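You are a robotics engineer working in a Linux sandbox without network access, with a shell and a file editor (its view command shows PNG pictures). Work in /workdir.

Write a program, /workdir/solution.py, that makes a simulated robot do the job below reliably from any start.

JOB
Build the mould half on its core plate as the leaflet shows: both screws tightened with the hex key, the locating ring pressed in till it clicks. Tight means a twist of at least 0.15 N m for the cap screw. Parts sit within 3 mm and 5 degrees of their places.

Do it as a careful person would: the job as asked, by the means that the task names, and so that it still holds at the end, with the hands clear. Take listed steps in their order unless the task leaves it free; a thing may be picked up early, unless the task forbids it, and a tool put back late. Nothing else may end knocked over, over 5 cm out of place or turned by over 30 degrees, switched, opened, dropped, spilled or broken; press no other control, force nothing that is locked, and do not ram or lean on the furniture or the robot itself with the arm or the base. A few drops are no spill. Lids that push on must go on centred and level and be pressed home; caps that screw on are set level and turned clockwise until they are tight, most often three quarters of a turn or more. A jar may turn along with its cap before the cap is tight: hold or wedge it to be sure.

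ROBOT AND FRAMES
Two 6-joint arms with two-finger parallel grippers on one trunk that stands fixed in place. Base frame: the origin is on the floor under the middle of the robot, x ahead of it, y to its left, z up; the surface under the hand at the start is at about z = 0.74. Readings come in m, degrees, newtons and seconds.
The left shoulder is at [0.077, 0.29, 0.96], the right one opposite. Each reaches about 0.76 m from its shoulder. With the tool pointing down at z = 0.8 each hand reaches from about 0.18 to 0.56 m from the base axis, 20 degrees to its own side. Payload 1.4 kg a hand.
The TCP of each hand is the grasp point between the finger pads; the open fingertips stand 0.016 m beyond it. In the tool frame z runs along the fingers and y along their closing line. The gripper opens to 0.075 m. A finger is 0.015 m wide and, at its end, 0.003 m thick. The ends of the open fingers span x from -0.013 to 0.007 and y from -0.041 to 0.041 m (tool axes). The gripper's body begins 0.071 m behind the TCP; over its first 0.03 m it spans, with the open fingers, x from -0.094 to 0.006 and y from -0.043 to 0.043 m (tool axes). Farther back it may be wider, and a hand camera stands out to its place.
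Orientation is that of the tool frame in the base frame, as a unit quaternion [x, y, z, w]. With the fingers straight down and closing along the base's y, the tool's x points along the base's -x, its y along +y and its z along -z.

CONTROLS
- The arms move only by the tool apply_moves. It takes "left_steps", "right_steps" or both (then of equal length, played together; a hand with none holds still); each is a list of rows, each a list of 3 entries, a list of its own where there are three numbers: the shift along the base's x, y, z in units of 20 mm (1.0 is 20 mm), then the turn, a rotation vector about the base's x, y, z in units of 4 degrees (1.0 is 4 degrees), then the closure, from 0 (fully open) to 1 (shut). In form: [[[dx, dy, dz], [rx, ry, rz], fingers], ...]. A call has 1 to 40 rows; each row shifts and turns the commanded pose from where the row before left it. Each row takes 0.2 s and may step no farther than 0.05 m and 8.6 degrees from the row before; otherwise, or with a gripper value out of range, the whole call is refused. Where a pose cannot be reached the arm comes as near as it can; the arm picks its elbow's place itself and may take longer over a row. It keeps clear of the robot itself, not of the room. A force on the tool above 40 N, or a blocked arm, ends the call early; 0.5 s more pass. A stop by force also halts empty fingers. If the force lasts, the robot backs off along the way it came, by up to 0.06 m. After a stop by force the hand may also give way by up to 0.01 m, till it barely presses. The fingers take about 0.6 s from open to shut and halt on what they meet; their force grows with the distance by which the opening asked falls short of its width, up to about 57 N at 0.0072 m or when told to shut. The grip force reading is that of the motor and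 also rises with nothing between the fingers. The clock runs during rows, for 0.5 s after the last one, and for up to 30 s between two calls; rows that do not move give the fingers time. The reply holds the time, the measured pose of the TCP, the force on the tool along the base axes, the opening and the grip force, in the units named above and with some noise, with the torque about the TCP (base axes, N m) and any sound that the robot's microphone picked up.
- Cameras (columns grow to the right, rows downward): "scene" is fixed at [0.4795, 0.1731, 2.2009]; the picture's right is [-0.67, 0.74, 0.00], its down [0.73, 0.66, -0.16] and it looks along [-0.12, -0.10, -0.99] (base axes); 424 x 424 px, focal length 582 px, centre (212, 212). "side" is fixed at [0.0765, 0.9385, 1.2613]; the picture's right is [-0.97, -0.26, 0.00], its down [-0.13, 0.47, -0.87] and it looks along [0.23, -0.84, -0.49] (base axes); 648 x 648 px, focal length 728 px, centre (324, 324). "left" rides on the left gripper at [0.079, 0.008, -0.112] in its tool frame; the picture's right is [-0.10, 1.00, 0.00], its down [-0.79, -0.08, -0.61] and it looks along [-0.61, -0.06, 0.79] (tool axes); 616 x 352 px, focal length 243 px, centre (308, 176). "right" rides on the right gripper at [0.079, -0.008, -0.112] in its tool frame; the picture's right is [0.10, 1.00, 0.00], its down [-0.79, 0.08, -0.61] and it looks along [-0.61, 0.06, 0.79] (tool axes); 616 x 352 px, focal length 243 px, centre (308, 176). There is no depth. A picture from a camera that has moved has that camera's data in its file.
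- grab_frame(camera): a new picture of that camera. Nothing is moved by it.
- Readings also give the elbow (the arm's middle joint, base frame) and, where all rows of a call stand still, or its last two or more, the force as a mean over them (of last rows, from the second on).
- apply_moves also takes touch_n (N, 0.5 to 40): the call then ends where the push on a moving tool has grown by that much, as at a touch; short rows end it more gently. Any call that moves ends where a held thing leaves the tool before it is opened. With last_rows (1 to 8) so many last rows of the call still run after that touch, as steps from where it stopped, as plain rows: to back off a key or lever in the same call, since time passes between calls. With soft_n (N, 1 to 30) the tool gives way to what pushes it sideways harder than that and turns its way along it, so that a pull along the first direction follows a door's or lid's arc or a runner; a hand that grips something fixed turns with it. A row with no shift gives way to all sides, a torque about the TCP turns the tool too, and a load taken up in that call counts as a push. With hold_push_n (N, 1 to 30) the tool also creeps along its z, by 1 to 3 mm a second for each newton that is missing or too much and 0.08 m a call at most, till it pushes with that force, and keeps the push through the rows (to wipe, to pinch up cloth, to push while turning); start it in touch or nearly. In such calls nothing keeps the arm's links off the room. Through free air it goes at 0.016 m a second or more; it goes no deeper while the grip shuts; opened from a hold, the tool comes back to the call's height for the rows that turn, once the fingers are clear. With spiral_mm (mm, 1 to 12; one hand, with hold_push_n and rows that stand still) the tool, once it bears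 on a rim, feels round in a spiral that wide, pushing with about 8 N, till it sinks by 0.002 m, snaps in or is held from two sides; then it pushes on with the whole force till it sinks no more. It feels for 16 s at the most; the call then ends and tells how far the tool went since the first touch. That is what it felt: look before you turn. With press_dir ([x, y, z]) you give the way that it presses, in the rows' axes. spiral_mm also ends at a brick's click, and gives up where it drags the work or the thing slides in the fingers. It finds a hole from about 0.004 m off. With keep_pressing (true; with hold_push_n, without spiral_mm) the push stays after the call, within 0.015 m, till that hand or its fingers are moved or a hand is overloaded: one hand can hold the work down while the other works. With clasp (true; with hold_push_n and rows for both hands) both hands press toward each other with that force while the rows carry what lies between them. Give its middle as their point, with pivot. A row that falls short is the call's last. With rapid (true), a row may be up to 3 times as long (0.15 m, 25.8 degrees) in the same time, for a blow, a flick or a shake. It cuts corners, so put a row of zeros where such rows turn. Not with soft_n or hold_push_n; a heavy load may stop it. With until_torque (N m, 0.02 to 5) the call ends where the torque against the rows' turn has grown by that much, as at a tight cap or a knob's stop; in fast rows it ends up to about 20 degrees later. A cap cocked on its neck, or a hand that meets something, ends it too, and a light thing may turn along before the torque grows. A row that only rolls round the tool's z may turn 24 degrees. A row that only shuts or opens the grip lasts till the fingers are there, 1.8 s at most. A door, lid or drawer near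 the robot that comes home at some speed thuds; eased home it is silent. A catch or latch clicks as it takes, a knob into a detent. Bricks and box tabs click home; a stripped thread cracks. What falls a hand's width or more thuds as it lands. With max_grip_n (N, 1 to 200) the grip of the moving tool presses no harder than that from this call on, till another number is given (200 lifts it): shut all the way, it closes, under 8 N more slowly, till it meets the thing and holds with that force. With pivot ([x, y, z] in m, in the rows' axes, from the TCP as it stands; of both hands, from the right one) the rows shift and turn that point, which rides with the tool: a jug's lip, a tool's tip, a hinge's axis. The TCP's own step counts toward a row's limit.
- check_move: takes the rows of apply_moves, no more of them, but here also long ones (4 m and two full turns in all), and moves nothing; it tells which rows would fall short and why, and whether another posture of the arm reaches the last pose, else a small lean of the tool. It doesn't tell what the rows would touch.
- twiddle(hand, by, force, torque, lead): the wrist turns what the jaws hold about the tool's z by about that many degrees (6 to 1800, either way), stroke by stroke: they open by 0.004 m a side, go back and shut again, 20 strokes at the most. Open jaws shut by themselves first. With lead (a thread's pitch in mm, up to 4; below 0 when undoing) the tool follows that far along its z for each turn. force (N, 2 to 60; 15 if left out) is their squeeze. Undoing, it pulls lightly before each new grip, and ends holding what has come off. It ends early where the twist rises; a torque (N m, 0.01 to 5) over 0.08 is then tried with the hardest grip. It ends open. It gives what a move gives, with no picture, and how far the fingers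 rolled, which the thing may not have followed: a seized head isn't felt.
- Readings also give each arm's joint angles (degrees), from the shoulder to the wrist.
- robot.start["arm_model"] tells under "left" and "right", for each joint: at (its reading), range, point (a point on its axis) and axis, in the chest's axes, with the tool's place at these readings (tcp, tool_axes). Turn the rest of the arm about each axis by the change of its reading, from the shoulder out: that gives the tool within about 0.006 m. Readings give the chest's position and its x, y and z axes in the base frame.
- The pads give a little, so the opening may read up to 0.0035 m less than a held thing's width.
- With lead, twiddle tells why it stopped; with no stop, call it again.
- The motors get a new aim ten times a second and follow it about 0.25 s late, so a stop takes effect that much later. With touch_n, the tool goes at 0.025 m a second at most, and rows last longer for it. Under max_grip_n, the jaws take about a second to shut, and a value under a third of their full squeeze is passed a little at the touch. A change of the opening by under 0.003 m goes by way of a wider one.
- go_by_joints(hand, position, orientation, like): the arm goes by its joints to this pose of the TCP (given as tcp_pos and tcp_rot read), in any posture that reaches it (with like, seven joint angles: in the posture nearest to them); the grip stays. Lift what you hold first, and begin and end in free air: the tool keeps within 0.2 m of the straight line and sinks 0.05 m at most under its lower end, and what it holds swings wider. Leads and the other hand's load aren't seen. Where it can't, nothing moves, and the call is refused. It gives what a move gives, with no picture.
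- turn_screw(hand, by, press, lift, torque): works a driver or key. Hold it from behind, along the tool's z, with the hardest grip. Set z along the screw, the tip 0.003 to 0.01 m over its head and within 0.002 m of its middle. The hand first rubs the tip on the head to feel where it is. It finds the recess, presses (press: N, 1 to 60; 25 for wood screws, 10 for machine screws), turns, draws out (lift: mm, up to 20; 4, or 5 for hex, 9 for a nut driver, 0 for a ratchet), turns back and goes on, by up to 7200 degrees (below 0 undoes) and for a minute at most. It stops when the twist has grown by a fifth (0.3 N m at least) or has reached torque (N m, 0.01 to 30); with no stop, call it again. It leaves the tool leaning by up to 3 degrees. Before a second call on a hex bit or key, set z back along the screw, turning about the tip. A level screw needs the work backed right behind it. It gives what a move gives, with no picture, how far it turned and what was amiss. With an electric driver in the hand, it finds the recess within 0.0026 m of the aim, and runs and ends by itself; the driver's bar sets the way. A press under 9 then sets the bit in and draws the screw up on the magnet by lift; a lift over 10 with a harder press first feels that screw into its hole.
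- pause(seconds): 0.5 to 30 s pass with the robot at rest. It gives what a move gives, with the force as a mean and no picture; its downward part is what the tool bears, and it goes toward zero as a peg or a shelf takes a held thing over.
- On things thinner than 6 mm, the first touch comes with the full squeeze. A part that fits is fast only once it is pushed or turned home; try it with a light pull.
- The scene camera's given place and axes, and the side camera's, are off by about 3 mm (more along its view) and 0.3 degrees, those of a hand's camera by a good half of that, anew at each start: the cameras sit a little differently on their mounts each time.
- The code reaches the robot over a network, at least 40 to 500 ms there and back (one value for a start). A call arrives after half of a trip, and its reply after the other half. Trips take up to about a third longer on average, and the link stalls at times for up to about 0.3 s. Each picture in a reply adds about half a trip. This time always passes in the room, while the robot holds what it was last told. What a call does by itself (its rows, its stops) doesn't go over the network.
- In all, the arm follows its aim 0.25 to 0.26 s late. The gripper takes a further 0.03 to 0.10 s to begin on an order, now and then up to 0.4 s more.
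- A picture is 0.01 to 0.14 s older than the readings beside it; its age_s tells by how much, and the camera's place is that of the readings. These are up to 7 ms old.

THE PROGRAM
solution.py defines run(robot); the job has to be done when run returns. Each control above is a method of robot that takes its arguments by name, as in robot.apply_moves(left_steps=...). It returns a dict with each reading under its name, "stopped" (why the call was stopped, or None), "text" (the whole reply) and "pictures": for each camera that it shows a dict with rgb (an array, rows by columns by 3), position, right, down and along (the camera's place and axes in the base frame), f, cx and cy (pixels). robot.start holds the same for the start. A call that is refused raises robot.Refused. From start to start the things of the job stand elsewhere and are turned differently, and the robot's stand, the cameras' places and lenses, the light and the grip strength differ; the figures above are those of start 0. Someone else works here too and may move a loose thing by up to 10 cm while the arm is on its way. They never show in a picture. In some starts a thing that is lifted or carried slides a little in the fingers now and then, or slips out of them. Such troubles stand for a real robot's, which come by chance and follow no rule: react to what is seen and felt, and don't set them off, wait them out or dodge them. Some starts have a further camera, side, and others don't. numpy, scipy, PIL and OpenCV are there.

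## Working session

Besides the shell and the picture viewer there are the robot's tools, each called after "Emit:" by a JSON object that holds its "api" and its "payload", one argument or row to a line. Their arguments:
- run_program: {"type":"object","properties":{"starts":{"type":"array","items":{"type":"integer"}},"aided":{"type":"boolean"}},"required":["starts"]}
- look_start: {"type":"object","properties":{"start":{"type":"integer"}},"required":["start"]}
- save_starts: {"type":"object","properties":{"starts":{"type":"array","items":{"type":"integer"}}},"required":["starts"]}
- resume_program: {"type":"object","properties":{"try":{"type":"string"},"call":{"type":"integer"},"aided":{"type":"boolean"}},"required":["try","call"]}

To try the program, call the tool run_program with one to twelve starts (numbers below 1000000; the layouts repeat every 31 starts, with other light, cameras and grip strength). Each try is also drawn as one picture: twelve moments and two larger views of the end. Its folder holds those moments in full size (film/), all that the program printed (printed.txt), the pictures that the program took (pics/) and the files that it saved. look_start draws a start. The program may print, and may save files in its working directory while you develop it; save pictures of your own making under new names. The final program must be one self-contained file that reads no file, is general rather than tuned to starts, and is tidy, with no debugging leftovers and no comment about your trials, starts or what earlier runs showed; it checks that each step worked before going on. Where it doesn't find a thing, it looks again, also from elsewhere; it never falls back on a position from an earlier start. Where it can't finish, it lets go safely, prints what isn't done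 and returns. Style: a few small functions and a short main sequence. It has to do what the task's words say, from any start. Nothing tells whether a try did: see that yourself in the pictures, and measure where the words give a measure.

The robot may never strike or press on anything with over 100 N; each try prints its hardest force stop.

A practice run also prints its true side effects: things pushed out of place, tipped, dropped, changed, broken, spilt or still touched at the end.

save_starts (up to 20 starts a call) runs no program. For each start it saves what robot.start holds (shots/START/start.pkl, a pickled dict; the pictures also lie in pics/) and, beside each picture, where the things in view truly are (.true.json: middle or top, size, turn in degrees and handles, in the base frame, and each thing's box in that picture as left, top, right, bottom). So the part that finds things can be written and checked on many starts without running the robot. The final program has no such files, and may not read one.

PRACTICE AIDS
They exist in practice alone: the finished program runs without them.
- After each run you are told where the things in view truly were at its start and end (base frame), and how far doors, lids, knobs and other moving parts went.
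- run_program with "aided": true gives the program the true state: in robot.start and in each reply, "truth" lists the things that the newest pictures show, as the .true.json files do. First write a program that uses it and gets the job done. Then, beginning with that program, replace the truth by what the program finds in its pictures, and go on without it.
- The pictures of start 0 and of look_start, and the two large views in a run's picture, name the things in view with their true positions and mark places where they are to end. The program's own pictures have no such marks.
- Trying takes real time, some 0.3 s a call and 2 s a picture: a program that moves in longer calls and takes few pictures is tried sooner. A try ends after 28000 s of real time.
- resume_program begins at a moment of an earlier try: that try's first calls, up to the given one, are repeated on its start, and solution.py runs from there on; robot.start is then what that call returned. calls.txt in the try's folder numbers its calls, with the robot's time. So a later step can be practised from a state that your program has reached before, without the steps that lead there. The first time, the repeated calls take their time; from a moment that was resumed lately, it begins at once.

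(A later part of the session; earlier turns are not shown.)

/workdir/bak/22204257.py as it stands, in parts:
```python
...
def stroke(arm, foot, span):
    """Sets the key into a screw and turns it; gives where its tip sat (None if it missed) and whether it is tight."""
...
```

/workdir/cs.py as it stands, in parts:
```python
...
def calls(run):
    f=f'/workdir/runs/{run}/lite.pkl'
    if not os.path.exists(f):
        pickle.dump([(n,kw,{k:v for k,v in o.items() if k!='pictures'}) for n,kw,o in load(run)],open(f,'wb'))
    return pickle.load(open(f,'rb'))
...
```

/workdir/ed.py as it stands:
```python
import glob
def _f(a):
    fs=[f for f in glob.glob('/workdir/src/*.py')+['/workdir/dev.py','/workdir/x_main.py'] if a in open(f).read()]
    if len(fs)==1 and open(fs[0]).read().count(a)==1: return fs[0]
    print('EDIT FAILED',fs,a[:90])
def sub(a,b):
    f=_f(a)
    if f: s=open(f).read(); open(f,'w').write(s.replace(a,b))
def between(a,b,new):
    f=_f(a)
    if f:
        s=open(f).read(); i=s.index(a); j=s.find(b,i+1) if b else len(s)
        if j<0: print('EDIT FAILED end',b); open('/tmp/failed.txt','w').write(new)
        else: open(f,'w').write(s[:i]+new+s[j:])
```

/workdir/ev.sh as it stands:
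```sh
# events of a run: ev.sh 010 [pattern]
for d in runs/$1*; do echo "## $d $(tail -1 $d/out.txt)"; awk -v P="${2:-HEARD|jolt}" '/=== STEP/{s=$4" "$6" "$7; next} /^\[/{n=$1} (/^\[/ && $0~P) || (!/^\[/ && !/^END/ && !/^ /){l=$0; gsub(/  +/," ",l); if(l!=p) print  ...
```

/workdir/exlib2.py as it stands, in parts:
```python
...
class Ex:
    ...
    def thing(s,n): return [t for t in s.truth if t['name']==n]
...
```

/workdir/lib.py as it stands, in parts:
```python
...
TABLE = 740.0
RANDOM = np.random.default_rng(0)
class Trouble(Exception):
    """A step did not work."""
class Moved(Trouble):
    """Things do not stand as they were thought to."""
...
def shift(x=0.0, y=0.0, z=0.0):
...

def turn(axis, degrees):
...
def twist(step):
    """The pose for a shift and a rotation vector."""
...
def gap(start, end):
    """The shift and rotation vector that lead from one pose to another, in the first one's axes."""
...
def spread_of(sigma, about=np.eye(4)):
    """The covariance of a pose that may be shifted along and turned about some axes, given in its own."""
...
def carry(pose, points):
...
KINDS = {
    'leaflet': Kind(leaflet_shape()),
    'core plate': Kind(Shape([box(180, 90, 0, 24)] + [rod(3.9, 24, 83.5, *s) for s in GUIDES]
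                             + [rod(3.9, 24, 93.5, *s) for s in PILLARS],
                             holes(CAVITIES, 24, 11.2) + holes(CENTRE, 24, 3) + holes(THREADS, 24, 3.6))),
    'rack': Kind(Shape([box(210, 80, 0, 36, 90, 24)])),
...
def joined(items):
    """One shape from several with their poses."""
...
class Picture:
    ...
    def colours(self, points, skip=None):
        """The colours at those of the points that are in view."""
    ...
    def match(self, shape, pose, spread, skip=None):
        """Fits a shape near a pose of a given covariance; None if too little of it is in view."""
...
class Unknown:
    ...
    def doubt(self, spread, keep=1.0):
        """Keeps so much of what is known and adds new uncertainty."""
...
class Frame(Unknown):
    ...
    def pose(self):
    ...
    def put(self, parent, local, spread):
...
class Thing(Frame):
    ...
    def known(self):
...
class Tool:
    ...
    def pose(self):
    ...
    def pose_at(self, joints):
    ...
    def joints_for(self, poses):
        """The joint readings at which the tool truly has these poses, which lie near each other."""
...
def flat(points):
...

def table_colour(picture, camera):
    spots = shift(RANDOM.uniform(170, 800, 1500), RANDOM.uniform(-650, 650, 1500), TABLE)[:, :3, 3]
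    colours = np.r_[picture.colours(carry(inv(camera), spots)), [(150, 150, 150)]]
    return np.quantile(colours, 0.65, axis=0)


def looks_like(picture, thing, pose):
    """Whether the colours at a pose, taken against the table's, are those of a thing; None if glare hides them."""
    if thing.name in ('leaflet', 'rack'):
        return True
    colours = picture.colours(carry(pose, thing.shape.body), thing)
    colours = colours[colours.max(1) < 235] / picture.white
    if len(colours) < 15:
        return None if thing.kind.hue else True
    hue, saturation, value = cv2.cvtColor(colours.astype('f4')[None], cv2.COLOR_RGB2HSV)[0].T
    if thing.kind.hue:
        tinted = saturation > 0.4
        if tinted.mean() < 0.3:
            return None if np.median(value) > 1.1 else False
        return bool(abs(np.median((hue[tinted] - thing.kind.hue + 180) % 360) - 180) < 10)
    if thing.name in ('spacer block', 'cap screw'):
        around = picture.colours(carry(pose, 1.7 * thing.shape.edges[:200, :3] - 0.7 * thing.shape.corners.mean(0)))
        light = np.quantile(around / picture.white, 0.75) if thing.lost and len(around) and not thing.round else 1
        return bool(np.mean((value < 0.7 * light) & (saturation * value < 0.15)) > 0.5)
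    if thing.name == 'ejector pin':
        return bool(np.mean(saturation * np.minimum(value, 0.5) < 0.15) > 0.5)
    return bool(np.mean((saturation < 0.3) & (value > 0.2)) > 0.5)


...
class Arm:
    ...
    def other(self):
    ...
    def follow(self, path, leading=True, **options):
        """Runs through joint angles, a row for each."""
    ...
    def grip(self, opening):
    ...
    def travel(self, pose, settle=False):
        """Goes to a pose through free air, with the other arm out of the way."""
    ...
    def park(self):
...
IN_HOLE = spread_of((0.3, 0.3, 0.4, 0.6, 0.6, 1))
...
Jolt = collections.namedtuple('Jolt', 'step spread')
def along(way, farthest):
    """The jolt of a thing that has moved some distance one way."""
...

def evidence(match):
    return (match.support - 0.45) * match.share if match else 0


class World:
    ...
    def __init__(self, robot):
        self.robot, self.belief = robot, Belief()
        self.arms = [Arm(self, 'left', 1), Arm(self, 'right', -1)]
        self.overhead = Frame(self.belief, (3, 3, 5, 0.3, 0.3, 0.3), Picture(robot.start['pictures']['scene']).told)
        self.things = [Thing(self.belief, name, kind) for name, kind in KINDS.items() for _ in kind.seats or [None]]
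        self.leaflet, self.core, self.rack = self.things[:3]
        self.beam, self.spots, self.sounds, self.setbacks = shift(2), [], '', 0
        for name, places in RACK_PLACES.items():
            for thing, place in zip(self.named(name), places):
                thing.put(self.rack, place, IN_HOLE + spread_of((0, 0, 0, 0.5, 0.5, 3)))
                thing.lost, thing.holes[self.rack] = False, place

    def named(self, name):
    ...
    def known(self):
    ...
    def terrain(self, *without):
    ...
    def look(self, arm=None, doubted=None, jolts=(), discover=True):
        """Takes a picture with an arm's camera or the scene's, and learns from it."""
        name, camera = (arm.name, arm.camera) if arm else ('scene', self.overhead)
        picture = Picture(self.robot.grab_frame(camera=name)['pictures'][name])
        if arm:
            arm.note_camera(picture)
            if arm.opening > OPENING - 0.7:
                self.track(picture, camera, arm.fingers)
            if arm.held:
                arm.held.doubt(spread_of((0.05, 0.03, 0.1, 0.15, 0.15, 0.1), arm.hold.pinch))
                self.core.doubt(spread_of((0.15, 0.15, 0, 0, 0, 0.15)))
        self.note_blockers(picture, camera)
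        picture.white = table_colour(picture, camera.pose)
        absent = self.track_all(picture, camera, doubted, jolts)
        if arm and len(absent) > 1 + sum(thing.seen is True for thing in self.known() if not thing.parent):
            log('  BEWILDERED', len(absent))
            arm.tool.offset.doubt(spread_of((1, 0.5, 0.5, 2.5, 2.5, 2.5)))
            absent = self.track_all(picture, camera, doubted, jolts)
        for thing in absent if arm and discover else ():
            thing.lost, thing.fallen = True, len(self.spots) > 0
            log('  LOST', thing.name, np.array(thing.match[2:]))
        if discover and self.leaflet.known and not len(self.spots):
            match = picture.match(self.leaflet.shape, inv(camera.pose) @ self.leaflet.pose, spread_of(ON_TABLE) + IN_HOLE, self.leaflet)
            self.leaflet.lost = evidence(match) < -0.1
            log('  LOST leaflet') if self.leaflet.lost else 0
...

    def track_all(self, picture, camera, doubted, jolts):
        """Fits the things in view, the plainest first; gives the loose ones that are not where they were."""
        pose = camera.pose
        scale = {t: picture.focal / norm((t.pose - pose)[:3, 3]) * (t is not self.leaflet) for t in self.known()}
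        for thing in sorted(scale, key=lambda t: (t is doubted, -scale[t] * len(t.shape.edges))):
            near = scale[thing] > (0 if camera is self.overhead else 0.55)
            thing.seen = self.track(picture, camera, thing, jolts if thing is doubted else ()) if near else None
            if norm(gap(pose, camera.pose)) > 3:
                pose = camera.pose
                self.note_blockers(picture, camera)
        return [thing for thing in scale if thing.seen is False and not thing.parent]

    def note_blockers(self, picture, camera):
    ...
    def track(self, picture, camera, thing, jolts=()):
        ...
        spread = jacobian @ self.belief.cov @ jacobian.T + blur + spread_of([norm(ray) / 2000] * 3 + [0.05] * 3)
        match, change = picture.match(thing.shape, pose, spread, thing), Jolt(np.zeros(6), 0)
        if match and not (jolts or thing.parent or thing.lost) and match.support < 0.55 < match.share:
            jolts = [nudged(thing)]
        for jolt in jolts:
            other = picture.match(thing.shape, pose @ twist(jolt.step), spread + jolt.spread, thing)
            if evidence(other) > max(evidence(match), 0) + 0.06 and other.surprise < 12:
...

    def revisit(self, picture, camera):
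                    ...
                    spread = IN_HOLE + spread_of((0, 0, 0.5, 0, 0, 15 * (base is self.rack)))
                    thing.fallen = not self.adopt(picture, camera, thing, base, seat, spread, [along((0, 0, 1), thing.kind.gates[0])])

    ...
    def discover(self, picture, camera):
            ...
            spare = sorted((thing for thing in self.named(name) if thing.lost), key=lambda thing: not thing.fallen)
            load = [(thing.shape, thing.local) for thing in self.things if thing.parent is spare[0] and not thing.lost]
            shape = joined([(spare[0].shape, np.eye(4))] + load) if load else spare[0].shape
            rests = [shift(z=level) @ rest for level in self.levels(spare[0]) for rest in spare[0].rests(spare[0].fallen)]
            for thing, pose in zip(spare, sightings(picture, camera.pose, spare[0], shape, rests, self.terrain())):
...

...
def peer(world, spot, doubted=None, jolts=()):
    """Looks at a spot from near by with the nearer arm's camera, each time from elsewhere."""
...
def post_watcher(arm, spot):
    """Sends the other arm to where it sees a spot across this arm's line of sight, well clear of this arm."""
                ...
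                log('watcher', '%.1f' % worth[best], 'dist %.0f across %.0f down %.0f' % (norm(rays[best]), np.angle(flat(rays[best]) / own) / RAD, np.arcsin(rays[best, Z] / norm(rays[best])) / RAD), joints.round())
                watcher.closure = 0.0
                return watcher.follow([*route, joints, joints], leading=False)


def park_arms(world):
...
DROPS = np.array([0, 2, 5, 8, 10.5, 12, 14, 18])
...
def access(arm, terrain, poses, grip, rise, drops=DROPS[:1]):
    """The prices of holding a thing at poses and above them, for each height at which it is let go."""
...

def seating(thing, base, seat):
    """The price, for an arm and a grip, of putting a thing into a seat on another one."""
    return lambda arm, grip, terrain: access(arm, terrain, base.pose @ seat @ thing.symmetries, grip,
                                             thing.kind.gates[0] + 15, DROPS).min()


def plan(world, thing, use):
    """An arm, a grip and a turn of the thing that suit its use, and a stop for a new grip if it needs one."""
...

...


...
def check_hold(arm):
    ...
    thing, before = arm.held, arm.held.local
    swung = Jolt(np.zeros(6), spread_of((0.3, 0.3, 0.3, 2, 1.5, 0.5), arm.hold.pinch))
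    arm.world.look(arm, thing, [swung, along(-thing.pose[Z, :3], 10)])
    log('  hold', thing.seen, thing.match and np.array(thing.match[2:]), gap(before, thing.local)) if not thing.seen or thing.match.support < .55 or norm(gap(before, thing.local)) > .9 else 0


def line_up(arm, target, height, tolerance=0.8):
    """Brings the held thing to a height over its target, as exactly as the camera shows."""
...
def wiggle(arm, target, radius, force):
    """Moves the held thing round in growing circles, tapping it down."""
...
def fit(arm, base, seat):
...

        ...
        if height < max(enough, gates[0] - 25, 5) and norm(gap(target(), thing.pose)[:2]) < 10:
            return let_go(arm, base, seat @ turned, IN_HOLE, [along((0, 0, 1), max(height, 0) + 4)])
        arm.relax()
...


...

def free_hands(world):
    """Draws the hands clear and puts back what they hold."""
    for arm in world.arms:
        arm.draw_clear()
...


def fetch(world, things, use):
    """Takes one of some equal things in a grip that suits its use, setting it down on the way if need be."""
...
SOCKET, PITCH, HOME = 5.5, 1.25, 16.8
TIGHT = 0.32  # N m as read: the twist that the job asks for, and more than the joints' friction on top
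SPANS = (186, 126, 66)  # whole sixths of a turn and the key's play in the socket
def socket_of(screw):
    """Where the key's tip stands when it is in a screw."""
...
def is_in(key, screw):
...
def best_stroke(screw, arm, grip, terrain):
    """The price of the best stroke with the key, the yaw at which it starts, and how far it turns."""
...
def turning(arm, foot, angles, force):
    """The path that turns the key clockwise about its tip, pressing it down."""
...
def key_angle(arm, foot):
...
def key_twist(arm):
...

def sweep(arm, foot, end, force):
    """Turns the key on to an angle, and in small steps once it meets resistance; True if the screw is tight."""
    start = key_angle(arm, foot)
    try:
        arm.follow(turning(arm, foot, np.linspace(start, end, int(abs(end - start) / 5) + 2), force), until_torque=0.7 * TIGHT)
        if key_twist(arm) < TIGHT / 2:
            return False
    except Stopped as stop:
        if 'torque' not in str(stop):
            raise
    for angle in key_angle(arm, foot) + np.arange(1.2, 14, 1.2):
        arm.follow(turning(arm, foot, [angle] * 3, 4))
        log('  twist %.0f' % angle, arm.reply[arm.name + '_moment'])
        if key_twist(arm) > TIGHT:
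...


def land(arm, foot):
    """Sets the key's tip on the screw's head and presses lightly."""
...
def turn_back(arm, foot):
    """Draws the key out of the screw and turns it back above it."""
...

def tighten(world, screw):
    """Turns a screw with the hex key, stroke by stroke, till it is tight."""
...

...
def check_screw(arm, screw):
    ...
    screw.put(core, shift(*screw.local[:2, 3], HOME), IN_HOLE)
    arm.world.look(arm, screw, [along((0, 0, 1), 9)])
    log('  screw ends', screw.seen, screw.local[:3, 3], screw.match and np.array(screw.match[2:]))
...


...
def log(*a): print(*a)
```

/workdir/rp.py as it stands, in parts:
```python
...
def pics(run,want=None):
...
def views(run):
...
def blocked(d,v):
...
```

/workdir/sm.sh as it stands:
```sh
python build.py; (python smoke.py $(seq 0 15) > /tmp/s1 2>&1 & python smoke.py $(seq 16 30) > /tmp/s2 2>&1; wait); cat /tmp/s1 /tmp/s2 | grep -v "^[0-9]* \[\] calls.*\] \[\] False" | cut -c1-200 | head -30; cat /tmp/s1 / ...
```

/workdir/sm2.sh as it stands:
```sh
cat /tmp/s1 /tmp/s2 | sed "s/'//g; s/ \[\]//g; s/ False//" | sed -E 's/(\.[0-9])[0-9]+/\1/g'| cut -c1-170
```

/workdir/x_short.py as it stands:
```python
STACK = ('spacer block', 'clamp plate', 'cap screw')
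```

```bash
cd /workdir && cat > /tmp/e4.py <<'EOF'
import sys; sys.path.insert(0,'/workdir')
from ed import *
sub('''                watcher.closure = 0.0
                return watcher.follow([*route, joints, joints], leading=False)
''','''                watcher.closure = 0.0
                watcher.follow([*route, joints, joints], leading=False)
                return watcher.tool.play.doubt(spread_of(np.full(6, 0.25)))
''')
sub('''    swung = Jolt(np.zeros(6), spread_of((0.3, 0.3, 0.3, 2, 1.5, 0.5), arm.hold.pinch))
    arm.world.look(arm, thing, [swung, along(-thing.pose[Z, :3], 10)])
''','''    jolts = [Jolt(np.zeros(6), spread_of((0.3, 0.3, 0.3, 2, 1.5, 0.5), arm.hold.pinch)), along(-thing.pose[Z, :3], 10)]
    arm.world.look(arm, thing, jolts)
    if not arm.other.parked:
        own = thing.local, thing.seen, thing.match and np.array(thing.match[2:])  # log(
        thing.doubt(spread_of((0.5, 0.2, 1, 0.1, 1.2, 0.1), arm.hold.pinch))
        arm.world.look(arm.other, thing, jolts, discover=False)
        log('  across', *own[1:], thing.seen, thing.match and np.array(thing.match[2:]), gap(own[0], thing.local)[:3], 'core', arm.world.core.match and np.array(arm.world.core.match[2:]))
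''')
between('def sweep(','    except Stopped as stop:','''def sweep(arm, foot, end, force):
    """Turns the key on to an angle, and in small steps once it meets resistance; True if the screw is tight.

    The first row is a plain turn, since it sets the axis for the stop on torque.
    """
    start = key_angle(arm, foot) + 8
    path = [arm.tool.joints_for(foot @ turn(Z, -5) @ inv(foot) @ arm.tool.pose_at(arm.aim + arm.lead))]
    path += turning(arm, foot, np.linspace(start, end, int(abs(end - start) / 5) + 2), force)
    try:
        arm.follow(path, np.arange(len(path)) > 0, until_torque=0.7 * TIGHT)
        if key_twist(arm) < TIGHT / 2:
            return False
''')
between('def tighten(',None,'''def stroke(arm, screw, foot, span, stray):
    """Puts the key into a screw, feeling so far round for the socket, and turns it; tells if it is in and tight."""
    land(arm, foot())
    direct, tight = is_in(arm.held, screw), False
    if stray and not direct:
        wiggle(arm, foot, stray, 3.2)
    if not direct and not is_in(arm.held, screw):
        tight = sweep(arm, foot() @ shift(z=SOCKET - 2), 62, 3.2)
    went_in = is_in(arm.held, screw)
    if went_in:
        tight = tight or sweep(arm, foot() @ shift(z=-1), span, 2)
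        screw.local = shift(z=max(-PITCH * (span - 6) / 360, HOME - screw.local[Z, 3])) @ screw.local
    log('STROKE', 0, 1 - went_in, 'direct' if direct else 'search', 'screw', screw.local[:3, 3], 'end', gap(foot(), arm.held.pose)[:3], went_in and tight)
    turn_back(arm, foot())
    return went_in, went_in and tight


def tighten(world, screw):
    """Turns a screw with the hex key, stroke by stroke, till it is tight."""
    arm = fetch(world, world.named('hex key'), lambda *way: best_stroke(screw, *way)[0])
    key, (_, start, span) = arm.held, best_stroke(screw, arm, arm.hold, world.terrain())
    log('stroke', _, start, span)
    gripped, misses, turned = key.local, 0, 0

    def foot():
        if not screw.known:
            raise Moved('the mould is not where it was')
        return socket_of(screw) @ turn(Z, start)
    screw.doubt(spread_of((0.2, 0.2, 1.5, 0.1, 0.1, 0)))
    while turned < 3000:
        if abs(key_angle(arm, foot())) > 10 or norm(gap(foot(), key.pose)[:2]) > 20:
            arm.travel(shift(z=SOCKET + 20) @ foot() @ inv(key.local))
        key.doubt(spread_of((0.4, 0.05, 0.4, 0.3, 0.8 + misses / 2, 0.3), arm.hold.pinch))
        screw.doubt(spread_of((0.1, 0.1, 0.3 + misses, 0.1, 0.1, 0)))
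        post_watcher(arm, key.pose[:3, 3])
        line_up(arm, foot, SOCKET + 8)
        arm.other.park()
        log('  key', gap(gripped, key.local))
        went_in, tight = stroke(arm, screw, foot, span, 3 + 1.3 * misses if turned or misses else 0)
        if tight:
            return check_screw(arm, screw)
        misses, turned = 0 if went_in else misses + 1, turned + went_in * span
        if misses == 2 and span > SPANS[-1]:
            start, span = start - 60, span - 60
        if misses == 5 or norm(gap(gripped, key.local)[:3]) > 12:
            raise Trouble('the hex key needs a new grip')
    raise Trouble('the cap screw does not get tight')


def check_screw(arm, screw):
    """Sees that a screw's head has come down on the clamp plate; the last twist may have turned the mould."""
    core = screw.parent
    core.doubt(spread_of((3, 3, 0, 0, 0, 5)))
    arm.world.look(arm)
    post_watcher(arm, arm.held.pose[:3, 3])
    screw.put(core, shift(*screw.local[:2, 3], HOME), IN_HOLE)
    arm.world.look(arm if arm.other.parked else arm.other, screw, [along((0, 0, 1), 9)], discover=False)
    arm.other.park()
    log('  screw ends', screw.seen, screw.local[:3, 3], screw.match and np.array(screw.match[2:]))
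    if screw.local[Z, 3] > HOME + 2:
        raise Trouble('the cap screw sticks before it is down')
''')
# built-up outline
sub('''def evidence(match):''','''def jammed(thing, farthest):
    """The jolt of a thing that has not gone all the way into its seat; a plate may be cocked."""
    step, spread = along((0, 0, 1), farthest)
    return Jolt(step, spread + thing.flat * spread_of((0, 0, 0, 1.5, 3, 0)))


@functools.lru_cache(maxsize=None)
def built_up(thing, *parts):
    """The shape of a thing together with parts that sit on it."""
    return joined([(thing.shape, np.eye(4))] + [(part.shape, part.local) for part in parts]) if parts else thing.shape


def evidence(match):''')
sub('''            load = [(thing.shape, thing.local) for thing in self.things if thing.parent is spare[0] and not thing.lost]
            shape = joined([(spare[0].shape, np.eye(4))] + load) if load else spare[0].shape
''','''            shape = built_up(spare[0], *(thing for thing in self.things if thing.parent is spare[0] and not thing.lost))
''')
sub('[along((0, 0, 1), thing.kind.gates[0])]','[jammed(thing, thing.kind.gates[0])]')
sub('[along((0, 0, 1), max(height, 0) + 4)]','[jammed(thing, max(height, 0) + 4)]')
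sub('[along((0, 0, 1), 9)]','[jammed(screw, 9)]')
between('def seating(','def plan(','''def seating(thing, base, seat):
    """The price, for an arm and a grip, of putting a thing into a seat; a plate held off its middle sags."""
    poses, rise = base.pose @ seat @ thing.symmetries, thing.kind.gates[0] + 15
    return lambda arm, grip, terrain: access(arm, terrain, poses, grip, rise, DROPS).min() + (grip.pinch[X, 3] / 7) ** 2


''')
EOF
python /tmp/e4.py && python build.py && cat build.py && cat > jc.py <<'EOF'
from cs import *
for run in sys.argv[1:]:
    C=calls(run); V=[v for v in views(run) if v[1]]; V=[v for v in V if any(t[0]=='pin retainer' and t[5]=='core plate' for t in v[4])][::2]
    P=pics(run,{v[0] for v in V}); good=[];bad=[]
    for v in V:
        c=[(j,t) for j,t in enumerate(v[4]) if t[0]=='core plate']; tr=next((core(C[i][2]) for i in range(v[0],0,-1) if core(C[i][2])),None)
        if not c: continue
        j,c=c[0]; p=blocked(P[v[0]],v); W=v[3]@c[1]; err=(np.degrees(np.arctan2(W[1,0],W[0,0]))-tr[2]+90)%180-90
        S=joined([(KINDS['core plate'].shape,np.eye(4))]+[(KINDS[t[0]].shape,inv(c[1])@t[1]) for t in v[4] if t[5]=='core plate' and t[0] in('support plate','pin retainer','ejector plate','spacer block','clamp plate')])
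        sp=spread_of((.7,.7,.5,.1,.1,.3)); a=p.match(KINDS['core plate'].shape,c[1],sp,j); b=p.match(S,c[1],sp,j)
        (bad if abs(err)>5 else good).append([v[0],err,*(a[2:4] if a else (np.nan,0)),*(b[2:4] if b else (np.nan,0))])
    good,bad=np.array(good),np.array(bad); g=good[good[:,5]>.55]
    print(run,len(good),len(g),'own',np.nanquantile(g[:,2],[0,.1,.5]),'joined',np.nanquantile(g[:,4],[0,.1,.5]),'all',np.nanquantile(good[:,4],[0,.1,.5]))
    if len(bad): print(bad[::max(1,len(bad)//6)])
EOF
(python jc.py 014_start20 014_start25 014_start10 > /tmp/w1 2>&1 & python jc.py 014_start26 014_start16 014_start4 > /tmp/w2 2>&1; wait); cat /tmp/w1 /tmp/w2
```

```text
import sys,glob,time,re
src=''.join(open(f).read() for f in sorted(glob.glob('/workdir/src/[a-y]_*.py'))).rstrip()+'\n'
open('/workdir/lib.py','w').write(src+'\n\ndef log(*a): print(*a)\n')
open('/workdir/bak/%s.py'%time.strftime('%d%H%M%S'),'w').write(src)
if sys.argv[1:]==['final']:
    open('/workdir/solution.py','w').write(re.sub(r'(?m)^ *log\(.*\n','',src))
elif len(sys.argv)>1:
    open('/workdir/solution.py','w').write(src+''.join('\n\n'+open(f).read() for f in sys.argv[1:]))
014_start20 141 23 own [0.38 0.51 0.76] joined [0.51 0.54 0.76] all [0.5  0.58 0.72]
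[[1019.     24.47     nan    0.      0.11    0.48]
 [1025.     24.47     nan    0.       nan    0.  ]
 [1033.     24.47     nan    0.       nan    0.  ]
 [1037.     24.47    0.02    0.23    0.      0.15]]
014_start25 70 26 own [0.7  0.74 0.8 ] joined [0.65 0.72 0.86] all [0.65 0.71 0.81]
[[742.    43.1     nan   0.      nan   0.  ]
 [768.    48.37   0.06   0.19   0.12   0.53]
 [808.    46.4    0.11   0.21   0.11   0.96]
 [840.    46.27   0.07   0.16   0.14   0.61]
 [872.    46.15   0.1    0.21   0.09   0.94]
 [908.    46.08   0.11   0.21   0.13   0.96]
 [940.    46.02   0.11   0.21   0.11   0.95]]
014_start10 97 25 own [0.59 0.68 0.77] joined [0.58 0.62 0.78] all [0.58 0.69 0.78]
014_start26 137 12 own [0.67 0.72 0.81] joined [0.6  0.63 0.78] all [0.6  0.66 0.79]
[[1349.     30.62     nan    0.      0.18    0.11]
 [1353.     31.42    0.      0.04     nan    0.  ]
 [1366.     31.38    0.04    0.04     nan    0.  ]
 [1370.     31.38     nan    0.       nan    0.  ]
 [1376.     31.38     nan    0.       nan    0.  ]
 [1380.     31.87    0.02    0.1     0.1     0.6 ]
 [1396.     31.87    0.02    0.1     0.08    0.58]
 [1400.     31.87    0.04    0.1     0.1     0.6 ]]
014_start16 65 26 own [0.53 0.64 0.75] joined [0.54 0.63 0.76] all [0.27 0.62 0.77]
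[[1025.     20.69     nan    0.      0.11    0.49]
 [1088.     20.69     nan    0.      0.08    0.09]
 [1153.     20.69     nan    0.       nan    0.  ]
 [1218.     20.67     nan    0.      0.06    0.1 ]
 [1280.     20.67     nan    0.      0.04    0.1 ]
 [1338.     20.67     nan    0.      0.1     0.1 ]]
014_start4 94 20 own [0.72 0.78 0.88] joined [0.74 0.75 0.8 ] all [0.49 0.68 0.8 ]
[[631.    16.28    nan   0.      nan   0.  ]]
```

```bash
cd /workdir && cat > /tmp/e5.py <<'EOF'
import sys; sys.path.insert(0,'/workdir')
from ed import *
sub('''        match, change = picture.match(thing.shape, pose, spread, thing), Jolt(np.zeros(6), 0)
''','''        shape = built_up(thing, *(part for part in self.things if part.parent is thing and part.fitted and not part.round))
        match, change = picture.match(shape, pose, spread, thing), Jolt(np.zeros(6), 0)
''')
sub('other = picture.match(thing.shape, pose @ twist(jolt.step)','other = picture.match(shape, pose @ twist(jolt.step)')
sub('''            near = scale[thing] > (0 if camera is self.overhead else 0.55)
''','''            near = scale[thing] > (0 if camera is self.overhead else 0.55) and thing.parent not in absent
''')
sub('''        pose = camera.pose
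        scale = {''','''        pose, absent = camera.pose, []
        scale = {''')
sub('''            if norm(gap(pose, camera.pose)) > 3:
                pose = camera.pose
                self.note_blockers(picture, camera)
        return [thing for thing in scale if thing.seen is False and not thing.parent]
''','''            if thing.seen is False and not thing.parent:
                absent.append(thing)
            if norm(gap(pose, camera.pose)) > 3:
                pose = camera.pose
                self.note_blockers(picture, camera)
        return absent
''')
sub('''                free_hands(world)
            step(world''','''                free_hands(world)
                peer(world, world.core.pose[:3, 3])
            step(world''')
EOF
python /tmp/e5.py && python build.py && cat > wc.py <<'EOF'
from cs import *
def new(p,cam,things):
    m=np.array([ (cam@t[1])[:2,3] for t in things if t[5] is None and t[0]!='leaflet']+[(400,0)])
    s=np.c_[np.resize(m,(3000,2))+RANDOM.normal(0,70,(3000,2)),np.full(3000,TABLE)]
    return p.colours(carry(inv(cam),s[s[:,0]>170]))
for run in sys.argv[1:]:
    V=[v for v in views(run) if v[1]]; P=pics(run,{v[0] for v in V}); R={'left':[],'right':[]}
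    for v in V:
        p=blocked(P[v[0]],v); o=table_colour(p,v[3]); c=new(p,v[3],v[4]); n=np.quantile(c,.65,axis=0) if len(c) else np.full(3,np.nan)
        R[v[1]].append([v[0],len(c),o[1],o[0]/o[2],n[1],n[0]/n[2]])
    for k,r in R.items():
        r=np.array(r); ok=r[:,1]>60; q=lambda x:np.quantile(x,[0,.03,.5,.97,1])
        print(run[4:],k[0],len(r),(~ok).sum(),'old',q(r[:,2]).round(),q(r[:,3])[::2],'new',q(r[ok,4]).round(),q(r[ok,5])[::2],r[ok][r[ok,4].argmin(),:2])
EOF
(python wc.py 014_start20 014_start25 014_start10 014_start12 > /tmp/w1 2>&1 & python wc.py 014_start26 014_start16 014_start4 014_start28 > /tmp/w2 2>&1; wait); cat /tmp/w1 /tmp/w2 | sed 's/\. / /g; s/  */ /g'; sh ev.sh 014 LOST | head -30
```

```text
start20 l 45 4 old [150 153 175 220 223.] [1.09 1.1 1.12] new [148 151 169 214 222.] [1.08 1.1 1.12] [406 640.]
start20 r 325 96 old [121 128 140 165 185.] [1.15 1.16 1.2 ] new [124 130 142 159 171.] [1.14 1.16 1.19] [1062 205.]
start25 l 61 1 old [119 120 141 170 173.] [1.2 1.23 1.26] new [101 116 142 158 162.] [1.22 1.23 1.26] [213 654.]
start25 r 235 6 old [132 136 155 179 193.] [1.12 1.13 1.17] new [ 93 131 147 163 189.] [1.09 1.13 1.14] [452 225.]
start10 l 83 1 old [156 161 196 217 226.] [1.22 1.25 1.27] new [133 146 192 216 221.] [1.23 1.25 1.28] [402 265.]
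start10 r 199 65 old [141 150 163 189 216.] [1.17 1.18 1.22] new [105 143 166 200 220.] [1.17 1.18 1.21] [153 278.]
start12 l 85 0 old [100 127 157 184 197.] [1.14 1.16 1.37] new [108 115 153 187 196.] [1.14 1.16 1.25] [456 302.]
start12 r 333 217 old [143 148 163 188 226.] [1.16 1.17 1.19] new [147 150 166 194 217.] [1.16 1.17 1.2 ] [ 46 892.]
start26 l 103 3 old [142 152 185 232 253.] [1.04 1.13 1.15] new [136 151 183 225 236.] [1.11 1.13 1.15] [610 239.]
start26 r 329 193 old [146 152 169 212 247.] [1.06 1.12 1.19] new [130 148 169 201 223.] [1.08 1.12 1.15] [645 452.]
start16 l 97 24 old [ 50 67 147 172 180.] [1.14 1.2 1.66] new [137 144 158 174 176.] [1.17 1.18 1.21] [401 189.]
start16 r 352 23 old [ 92 129 148 165 175.] [1.08 1.14 1.4 ] new [ 95 137 155 174 183.] [1.13 1.14 1.46] [301 112.]
start4 l 81 0 old [131 138 162 184 192.] [1.13 1.18 1.2 ] new [116 125 157 175 179.] [1.16 1.17 1.2 ] [366 207.]
start4 r 178 93 old [143 153 166 186 204.] [1.2 1.21 1.27] new [143 150 166 180 183.] [1.21 1.22 1.24] [237 957.]
start28 l 235 56 old [131 149 169 204 219.] [1.18 1.2 1.27] new [135 152 176 198 227.] [1.18 1.2 1.23] [405 303.]
start28 r 82 5 old [146 156 179 222 244.] [1.15 1.22 1.26] new [147 156 172 194 200.] [1.21 1.22 1.25] [ 299 1032.]
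## runs/014_start10 END calls 945 real 2922 cpu 44
<6 support plate> [165] LOST support plate [0.1 0.7 0.06]
[165] the support plate is not where it was
<26 t=2337 > [944] The mould half is built.
## runs/014_start12 END calls 1401 real 4493 cpu 72
<1 t=0 > [24] the right arm was stopped in row 12 (right hand): the arm was blocked; the 
<3 core insert> [88] LOST return spring [0.46 0.58 0.07]
<4 core insert> [110] LOST locating ring [0.7 1. 4.1]
<15 ejector plate> [376] the ejector plate slipped out of the fingers
<22 t=1824 > [1192] the hex key needs a new grip
[1397] Traceback (most recent call last):
[1397] KeyboardInterrupt
## runs/014_start16 END calls 1401 real 3189 cpu 117
<1 t=0 > [38] the right arm needs more room from the robot's body
[88] LOST return spring [0.39 0.67 5.38]
[92] LOST return spring [0.34 1. 2.57]
<7 return spring> [301] LOST pin retainer [ 0.87 0.79 62.1 ]
[301] LOST return spring [0.19 1. 3.27]
[301] the return spring is not where it was
[314] LOST return spring [0.51 1. 0.96]
[314] the return spring is not where it was
[325] LOST return spring [0.5 1. 1.77]
[325] the return spring is not where it was
[336] LOST return spring [0.5 1. 0.52]
[336] the return spring is not where it was
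<9 pin retainer> [459] LOST pin retainer [ 0.26 0.87 11.58]
[459] the pin retainer is not where it was
[467] LOST pin retainer [ 0.27 0.87 12.08]
[467] the pin retainer is not where it was
[469] LOST ejector plate [0.4 1. 0.74]
```

```bash
cd /workdir && cat > /tmp/e6.py <<'EOF'
import sys; sys.path.insert(0,'/workdir')
from ed import *
between('def table_colour(','def looks_like(','''def table_colour(picture, camera, places, last):
    """The colour of the table round some places on it; the last one if too little of it shows."""
    spots = np.resize([*places, *(350 + 1j * np.linspace(-400, 400, 5))], 3000) + flat(RANDOM.normal(0, 70, (3000, 2)))
    colours = picture.colours(carry(inv(camera), shift(spots.real, spots.imag, TABLE)[spots.real > 170, :3, 3]))
    return np.quantile(colours, 0.7, axis=0) if len(colours) > 250 else last


''')
sub('''        picture.white = table_colour(picture, camera.pose)
''','''        places = [flat(thing.pose[:3, 3]) for thing in self.known() if not thing.parent and thing is not self.leaflet]
        picture.white = self.whites[name] = table_colour(picture, camera.pose, places, self.whites.get(name, picture.white))
''')
sub("self.beam, self.spots, self.sounds, self.setbacks = shift(2), [], '', 0","self.beam, self.spots, self.whites, self.sounds, self.setbacks = shift(2), [], {}, '', 0")
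EOF
python /tmp/e6.py && python build.py && cat rb.py && cat > wc.py <<'EOF'
from cs import *
for run in sys.argv[1:]:
    V=[v for v in views(run)]; P=pics(run,{v[0] for v in V}); R={'left':[],'right':[],None:[]}; W={}
    for v in V:
        p=blocked(P[v[0]],v); n=W[v[1]]=table_colour(p,v[3],[flat((v[3]@t[1])[:3,3]) for t in v[4] if t[5] is None and t[0]!='leaflet' and not t[2]],W.get(v[1],p.white))
        R[v[1]].append([v[0],n[1],n[0]/n[2]])
    for k,r in R.items():
        r=np.array(r); q=lambda x:np.quantile(x,[0,.5,1]); ok=r[:,2]!=1
        print(run[9:],str(k)[0],(~ok).sum(),q(r[ok,1]).round(),q(r[ok,2]),end=' | ')
    print()
EOF
(python wc.py 014_start20 014_start25 014_start10 014_start12 > /tmp/w1 2>&1 & python wc.py 014_start26 014_start16 014_start4 014_start28 > /tmp/w2 2>&1; wait); cat /tmp/w1 /tmp/w2 | sed 's/\. / /g; s/  */ /g'
```

```text
"""rb.py run.. : replays the bearings; saves estimates"""
from rp import *
lib.log=lambda *a:L.append(a)
for run in sys.argv[1:]:
    L=[]; S=[]; last=int(glob.glob(f'runs/{run}/state_01_*')[0].split('_')[-1][:-4]); N=sum(v[0]<=last for v in views(run)); seen=set()
    for i,(w,arm) in zip(range(min(N,30)),replay(run)):
        if i==1:
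            for t in w.known(): t.lost=bool(t.match and t.match.share<.85 and not t.parent)
        w.look(arm,discover=i<2)
        if arm: S+=[t.match[2:] for t in w.known() if t.seen is not None and t.match and not t.parent and t is not w.leaflet]
    S=np.array(S); s=w.robot.start; E=[]
    for t in s['truth']:
        c=[x.pose[:2,3]-np.array(t['centre'][:2])*1e3 for x in w.named(t['name']) if x.known]
        if c: E.append(min(c,key=norm))
    E=np.array(E); E=E[norm(E,axis=1)<40]
    R=[np.r_[a.tool.offset.value,gap(a.tool.shoulder,a.tool.base.local),a.tool.sag.value,gap(a.mount,a.camera.local)] for a in w.arms]
    pickle.dump(R,open(f'/tmp/rb_{run}.pkl','wb'))
    print(run[4:],'sup %.2f low %d/%d surprise %.1f max %.0f'%(S[:,0].mean(),(S[:,0]<.55).sum(),len(S),S[:,2].mean(),S[:,2].max()),'err',E.mean(0).round(1),E.std(0).round(1),flush=True)
20 l 0 [151 163 239.] [1.08 1.09 1.13] | 20 r 0 [125 147 164.] [1.14 1.15 1.19] | 20 N 0 [155 160 164.] [1.13 1.13 1.13] | 
25 l 0 [109 146 169.] [1.2 1.22 1.25] | 25 r 0 [132 151 181.] [1.11 1.13 1.14] | 25 N 0 [151 165 167.] [1.16 1.16 1.17] | 
10 l 0 [148 200 229.] [1.19 1.25 1.26] | 10 r 0 [143 166 238.] [1.11 1.18 1.19] | 10 N 0 [152 153 154.] [1.17 1.17 1.17] | 
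12 l 0 [112 164 205.] [1.14 1.16 1.21] | 12 r 0 [147 166 231.] [1.16 1.17 1.19] | 12 N 0 [167 171 173.] [1.11 1.12 1.12] | 
26 l 0 [150 193 248.] [1.06 1.12 1.14] | 26 r 0 [149 170 242.] [1.09 1.12 1.15] | 26 N 0 [213 214 216.] [1.18 1.18 1.18] | 
16 l 0 [ 90 158 182.] [1.17 1.18 1.42] | 16 r 0 [ 98 153 181.] [1.12 1.14 1.3 ] | 16 N 0 [156 167 169.] [0.96 0.97 0.98] | 
4 l 0 [131 161 204.] [1.15 1.17 1.2 ] | 4 r 0 [145 169 202.] [1.2 1.21 1.25] | 4 N 0 [162 163 164.] [1.16 1.16 1.16] | 
28 l 0 [142 163 238.] [1.17 1.19 1.22] | 28 r 0 [145 171 201.] [1.21 1.22 1.24] | 28 N 0 [177 177 177.] [1.18 1.18 1.19] | 
```

```bash
cd /workdir && python - <<'EOF'
from ed import *
sub("np.resize([*places, *(350 + 1j * np.linspace(-400, 400, 5))], 3000)","np.resize(places or 450 + 1j * np.linspace(-400, 400, 9), 3000)")
EOF
python build.py; python wc.py 014_start16 014_start26 | sed 's/\. / /g; s/  */ /g'; sh sm.sh >/dev/null; sh sm2.sh
```

```text
16 l 0 [144 159 179.] [1.18 1.18 1.22] | 16 r 0 [131 152 172.] [1.12 1.15 1.16] | 16 N 0 [163 168 170.] [0.96 0.97 0.97] | 
26 l 0 [141 187 242.] [1.09 1.13 1.15] | 26 r 0 [141 156 232.] [1.1 1.12 1.14] | 26 N 0 [209 212 215.] [1.18 1.18 1.19] | 
0 calls 536 relays 0 [r45x0w16, 66, 126]
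1 calls 536 relays 0 [r52x0w16, 126, 126]
2 calls 552 relays 1 [r30x0w16, 126, 186]
3 calls 535 relays 0 [r58x0w16, 126, 126] (1, (3, [fetch, take, take, travel]))
4 calls 538 relays 0 [r30x0w16, 186, 66]
5 calls 539 relays 0 [r45x0w16, 126, 126]
6 calls 579 relays 2 [r20x0w16, l64x0w16, 126, 126] [(shove, 19, 2000.6, 1.7)]
7 calls 570 relays 2 [r38x0w16, 126, 126]
8 calls 554 relays 1 [r30x0w16, 186, 66] [(  route, 7, 2025.5)]
9 calls 535 relays 0 [r30x0w16, 126, 126]
10 calls 584 relays 3 [r58x0w16, 126, 66]
11 calls 576 relays 1 [r30x0w16, 126, r58x0w16, 126]
12 calls 571 relays 1 [r38x0w70, r52x0w16, 126, r58x0w16, 66]
13 calls 539 relays 0 [r30x0w16, 126, 186]
14 calls 534 relays 0 [r38x0w16, 126, 186]
15 calls 555 relays 1 [r30x0w16, 126, 126]
16 calls 559 relays 1 [r30x0w16, 186, 186]
17 calls 559 relays 1 [r20x0w70, r64x0w16, 126, 126]
18 calls 569 relays 1 [r30x0w70, r45x0w16, 66, r58x0w16, 66]
19 calls 537 relays 0 [r30x0w16, 126, 66]
20 calls 587 relays 2 [r38x0w16, 126, r52x0w16, 66]
21 calls 555 relays 1 [r38x0w16, 66, 126]
22 calls 558 relays 1 [r30x0w16, 186, 186]
23 calls 553 relays 0 [r52x0w16, 66, r58x0w16, 66]
24 calls 570 relays 2 [r58x0w16, 126, 126]
25 calls 558 relays 1 [r30x0w16, 186, 186]
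26 calls 541 relays 0 [r58x0w16, 66, 126] [(shove, 19, 1017.7, 1.5)]
27 calls 537 relays 0 [r30x0w16, 186, 126]
28 calls 559 relays 1 [r20x0w16, l58x0w16, 126, 126]
29 calls 585 relays 3 [r30x0w70, r58x0w16, 66, 126]
30 calls 539 relays 0 [r30x0w16, 126, 126]
```

```bash
cd /workdir && V=1 python smoke.py 8 | tail -12 | cut -c1-150; python build.py dev.py x_short.py x_main.py
```

```text
plan ejector pin right tilt 20 x 0 w 12 price 4.4 take 0.4 use 4.0 
plan ejector pin right tilt 20 x 0 w 12 price 4.4 take 0.4 use 4.0 
plan ejector pin right tilt 20 x 0 w 12 price 4.8 take 0.4 use 4.4 
plan ejector plate left tilt 30 x 0 w 56 price 1.8 take 0.8 use 0.4 
plan spacer block left tilt -12 x 0 w 56 price 10.0 take 1.2 use 0.7 RELAY [408.11 103.6  740.  ]
plan spacer block left tilt 20 x 0 w 56 price 1.6 take 0.5 use 0.7 
plan spacer block right tilt 45 x 0 w 24 price 10.2 take 2.7 use 1.5 
plan clamp plate right tilt 10 x 0 w 56 price 1.2 take 0.6 use 0.4 
plan cap screw right tilt 20 x 0 w 12 price 0.9 take 0.5 use 0.3 
plan cap screw right tilt 30 x 0 w 12 price 2.0 take 0.8 use 1.2 
plan hex key right tilt 30 x 0 w 16 price 7.0 take 1.3 use 5.6 
plan locating ring right tilt -12 x 0 w 36 price 3.4 take 1.2 use 1.9 
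```

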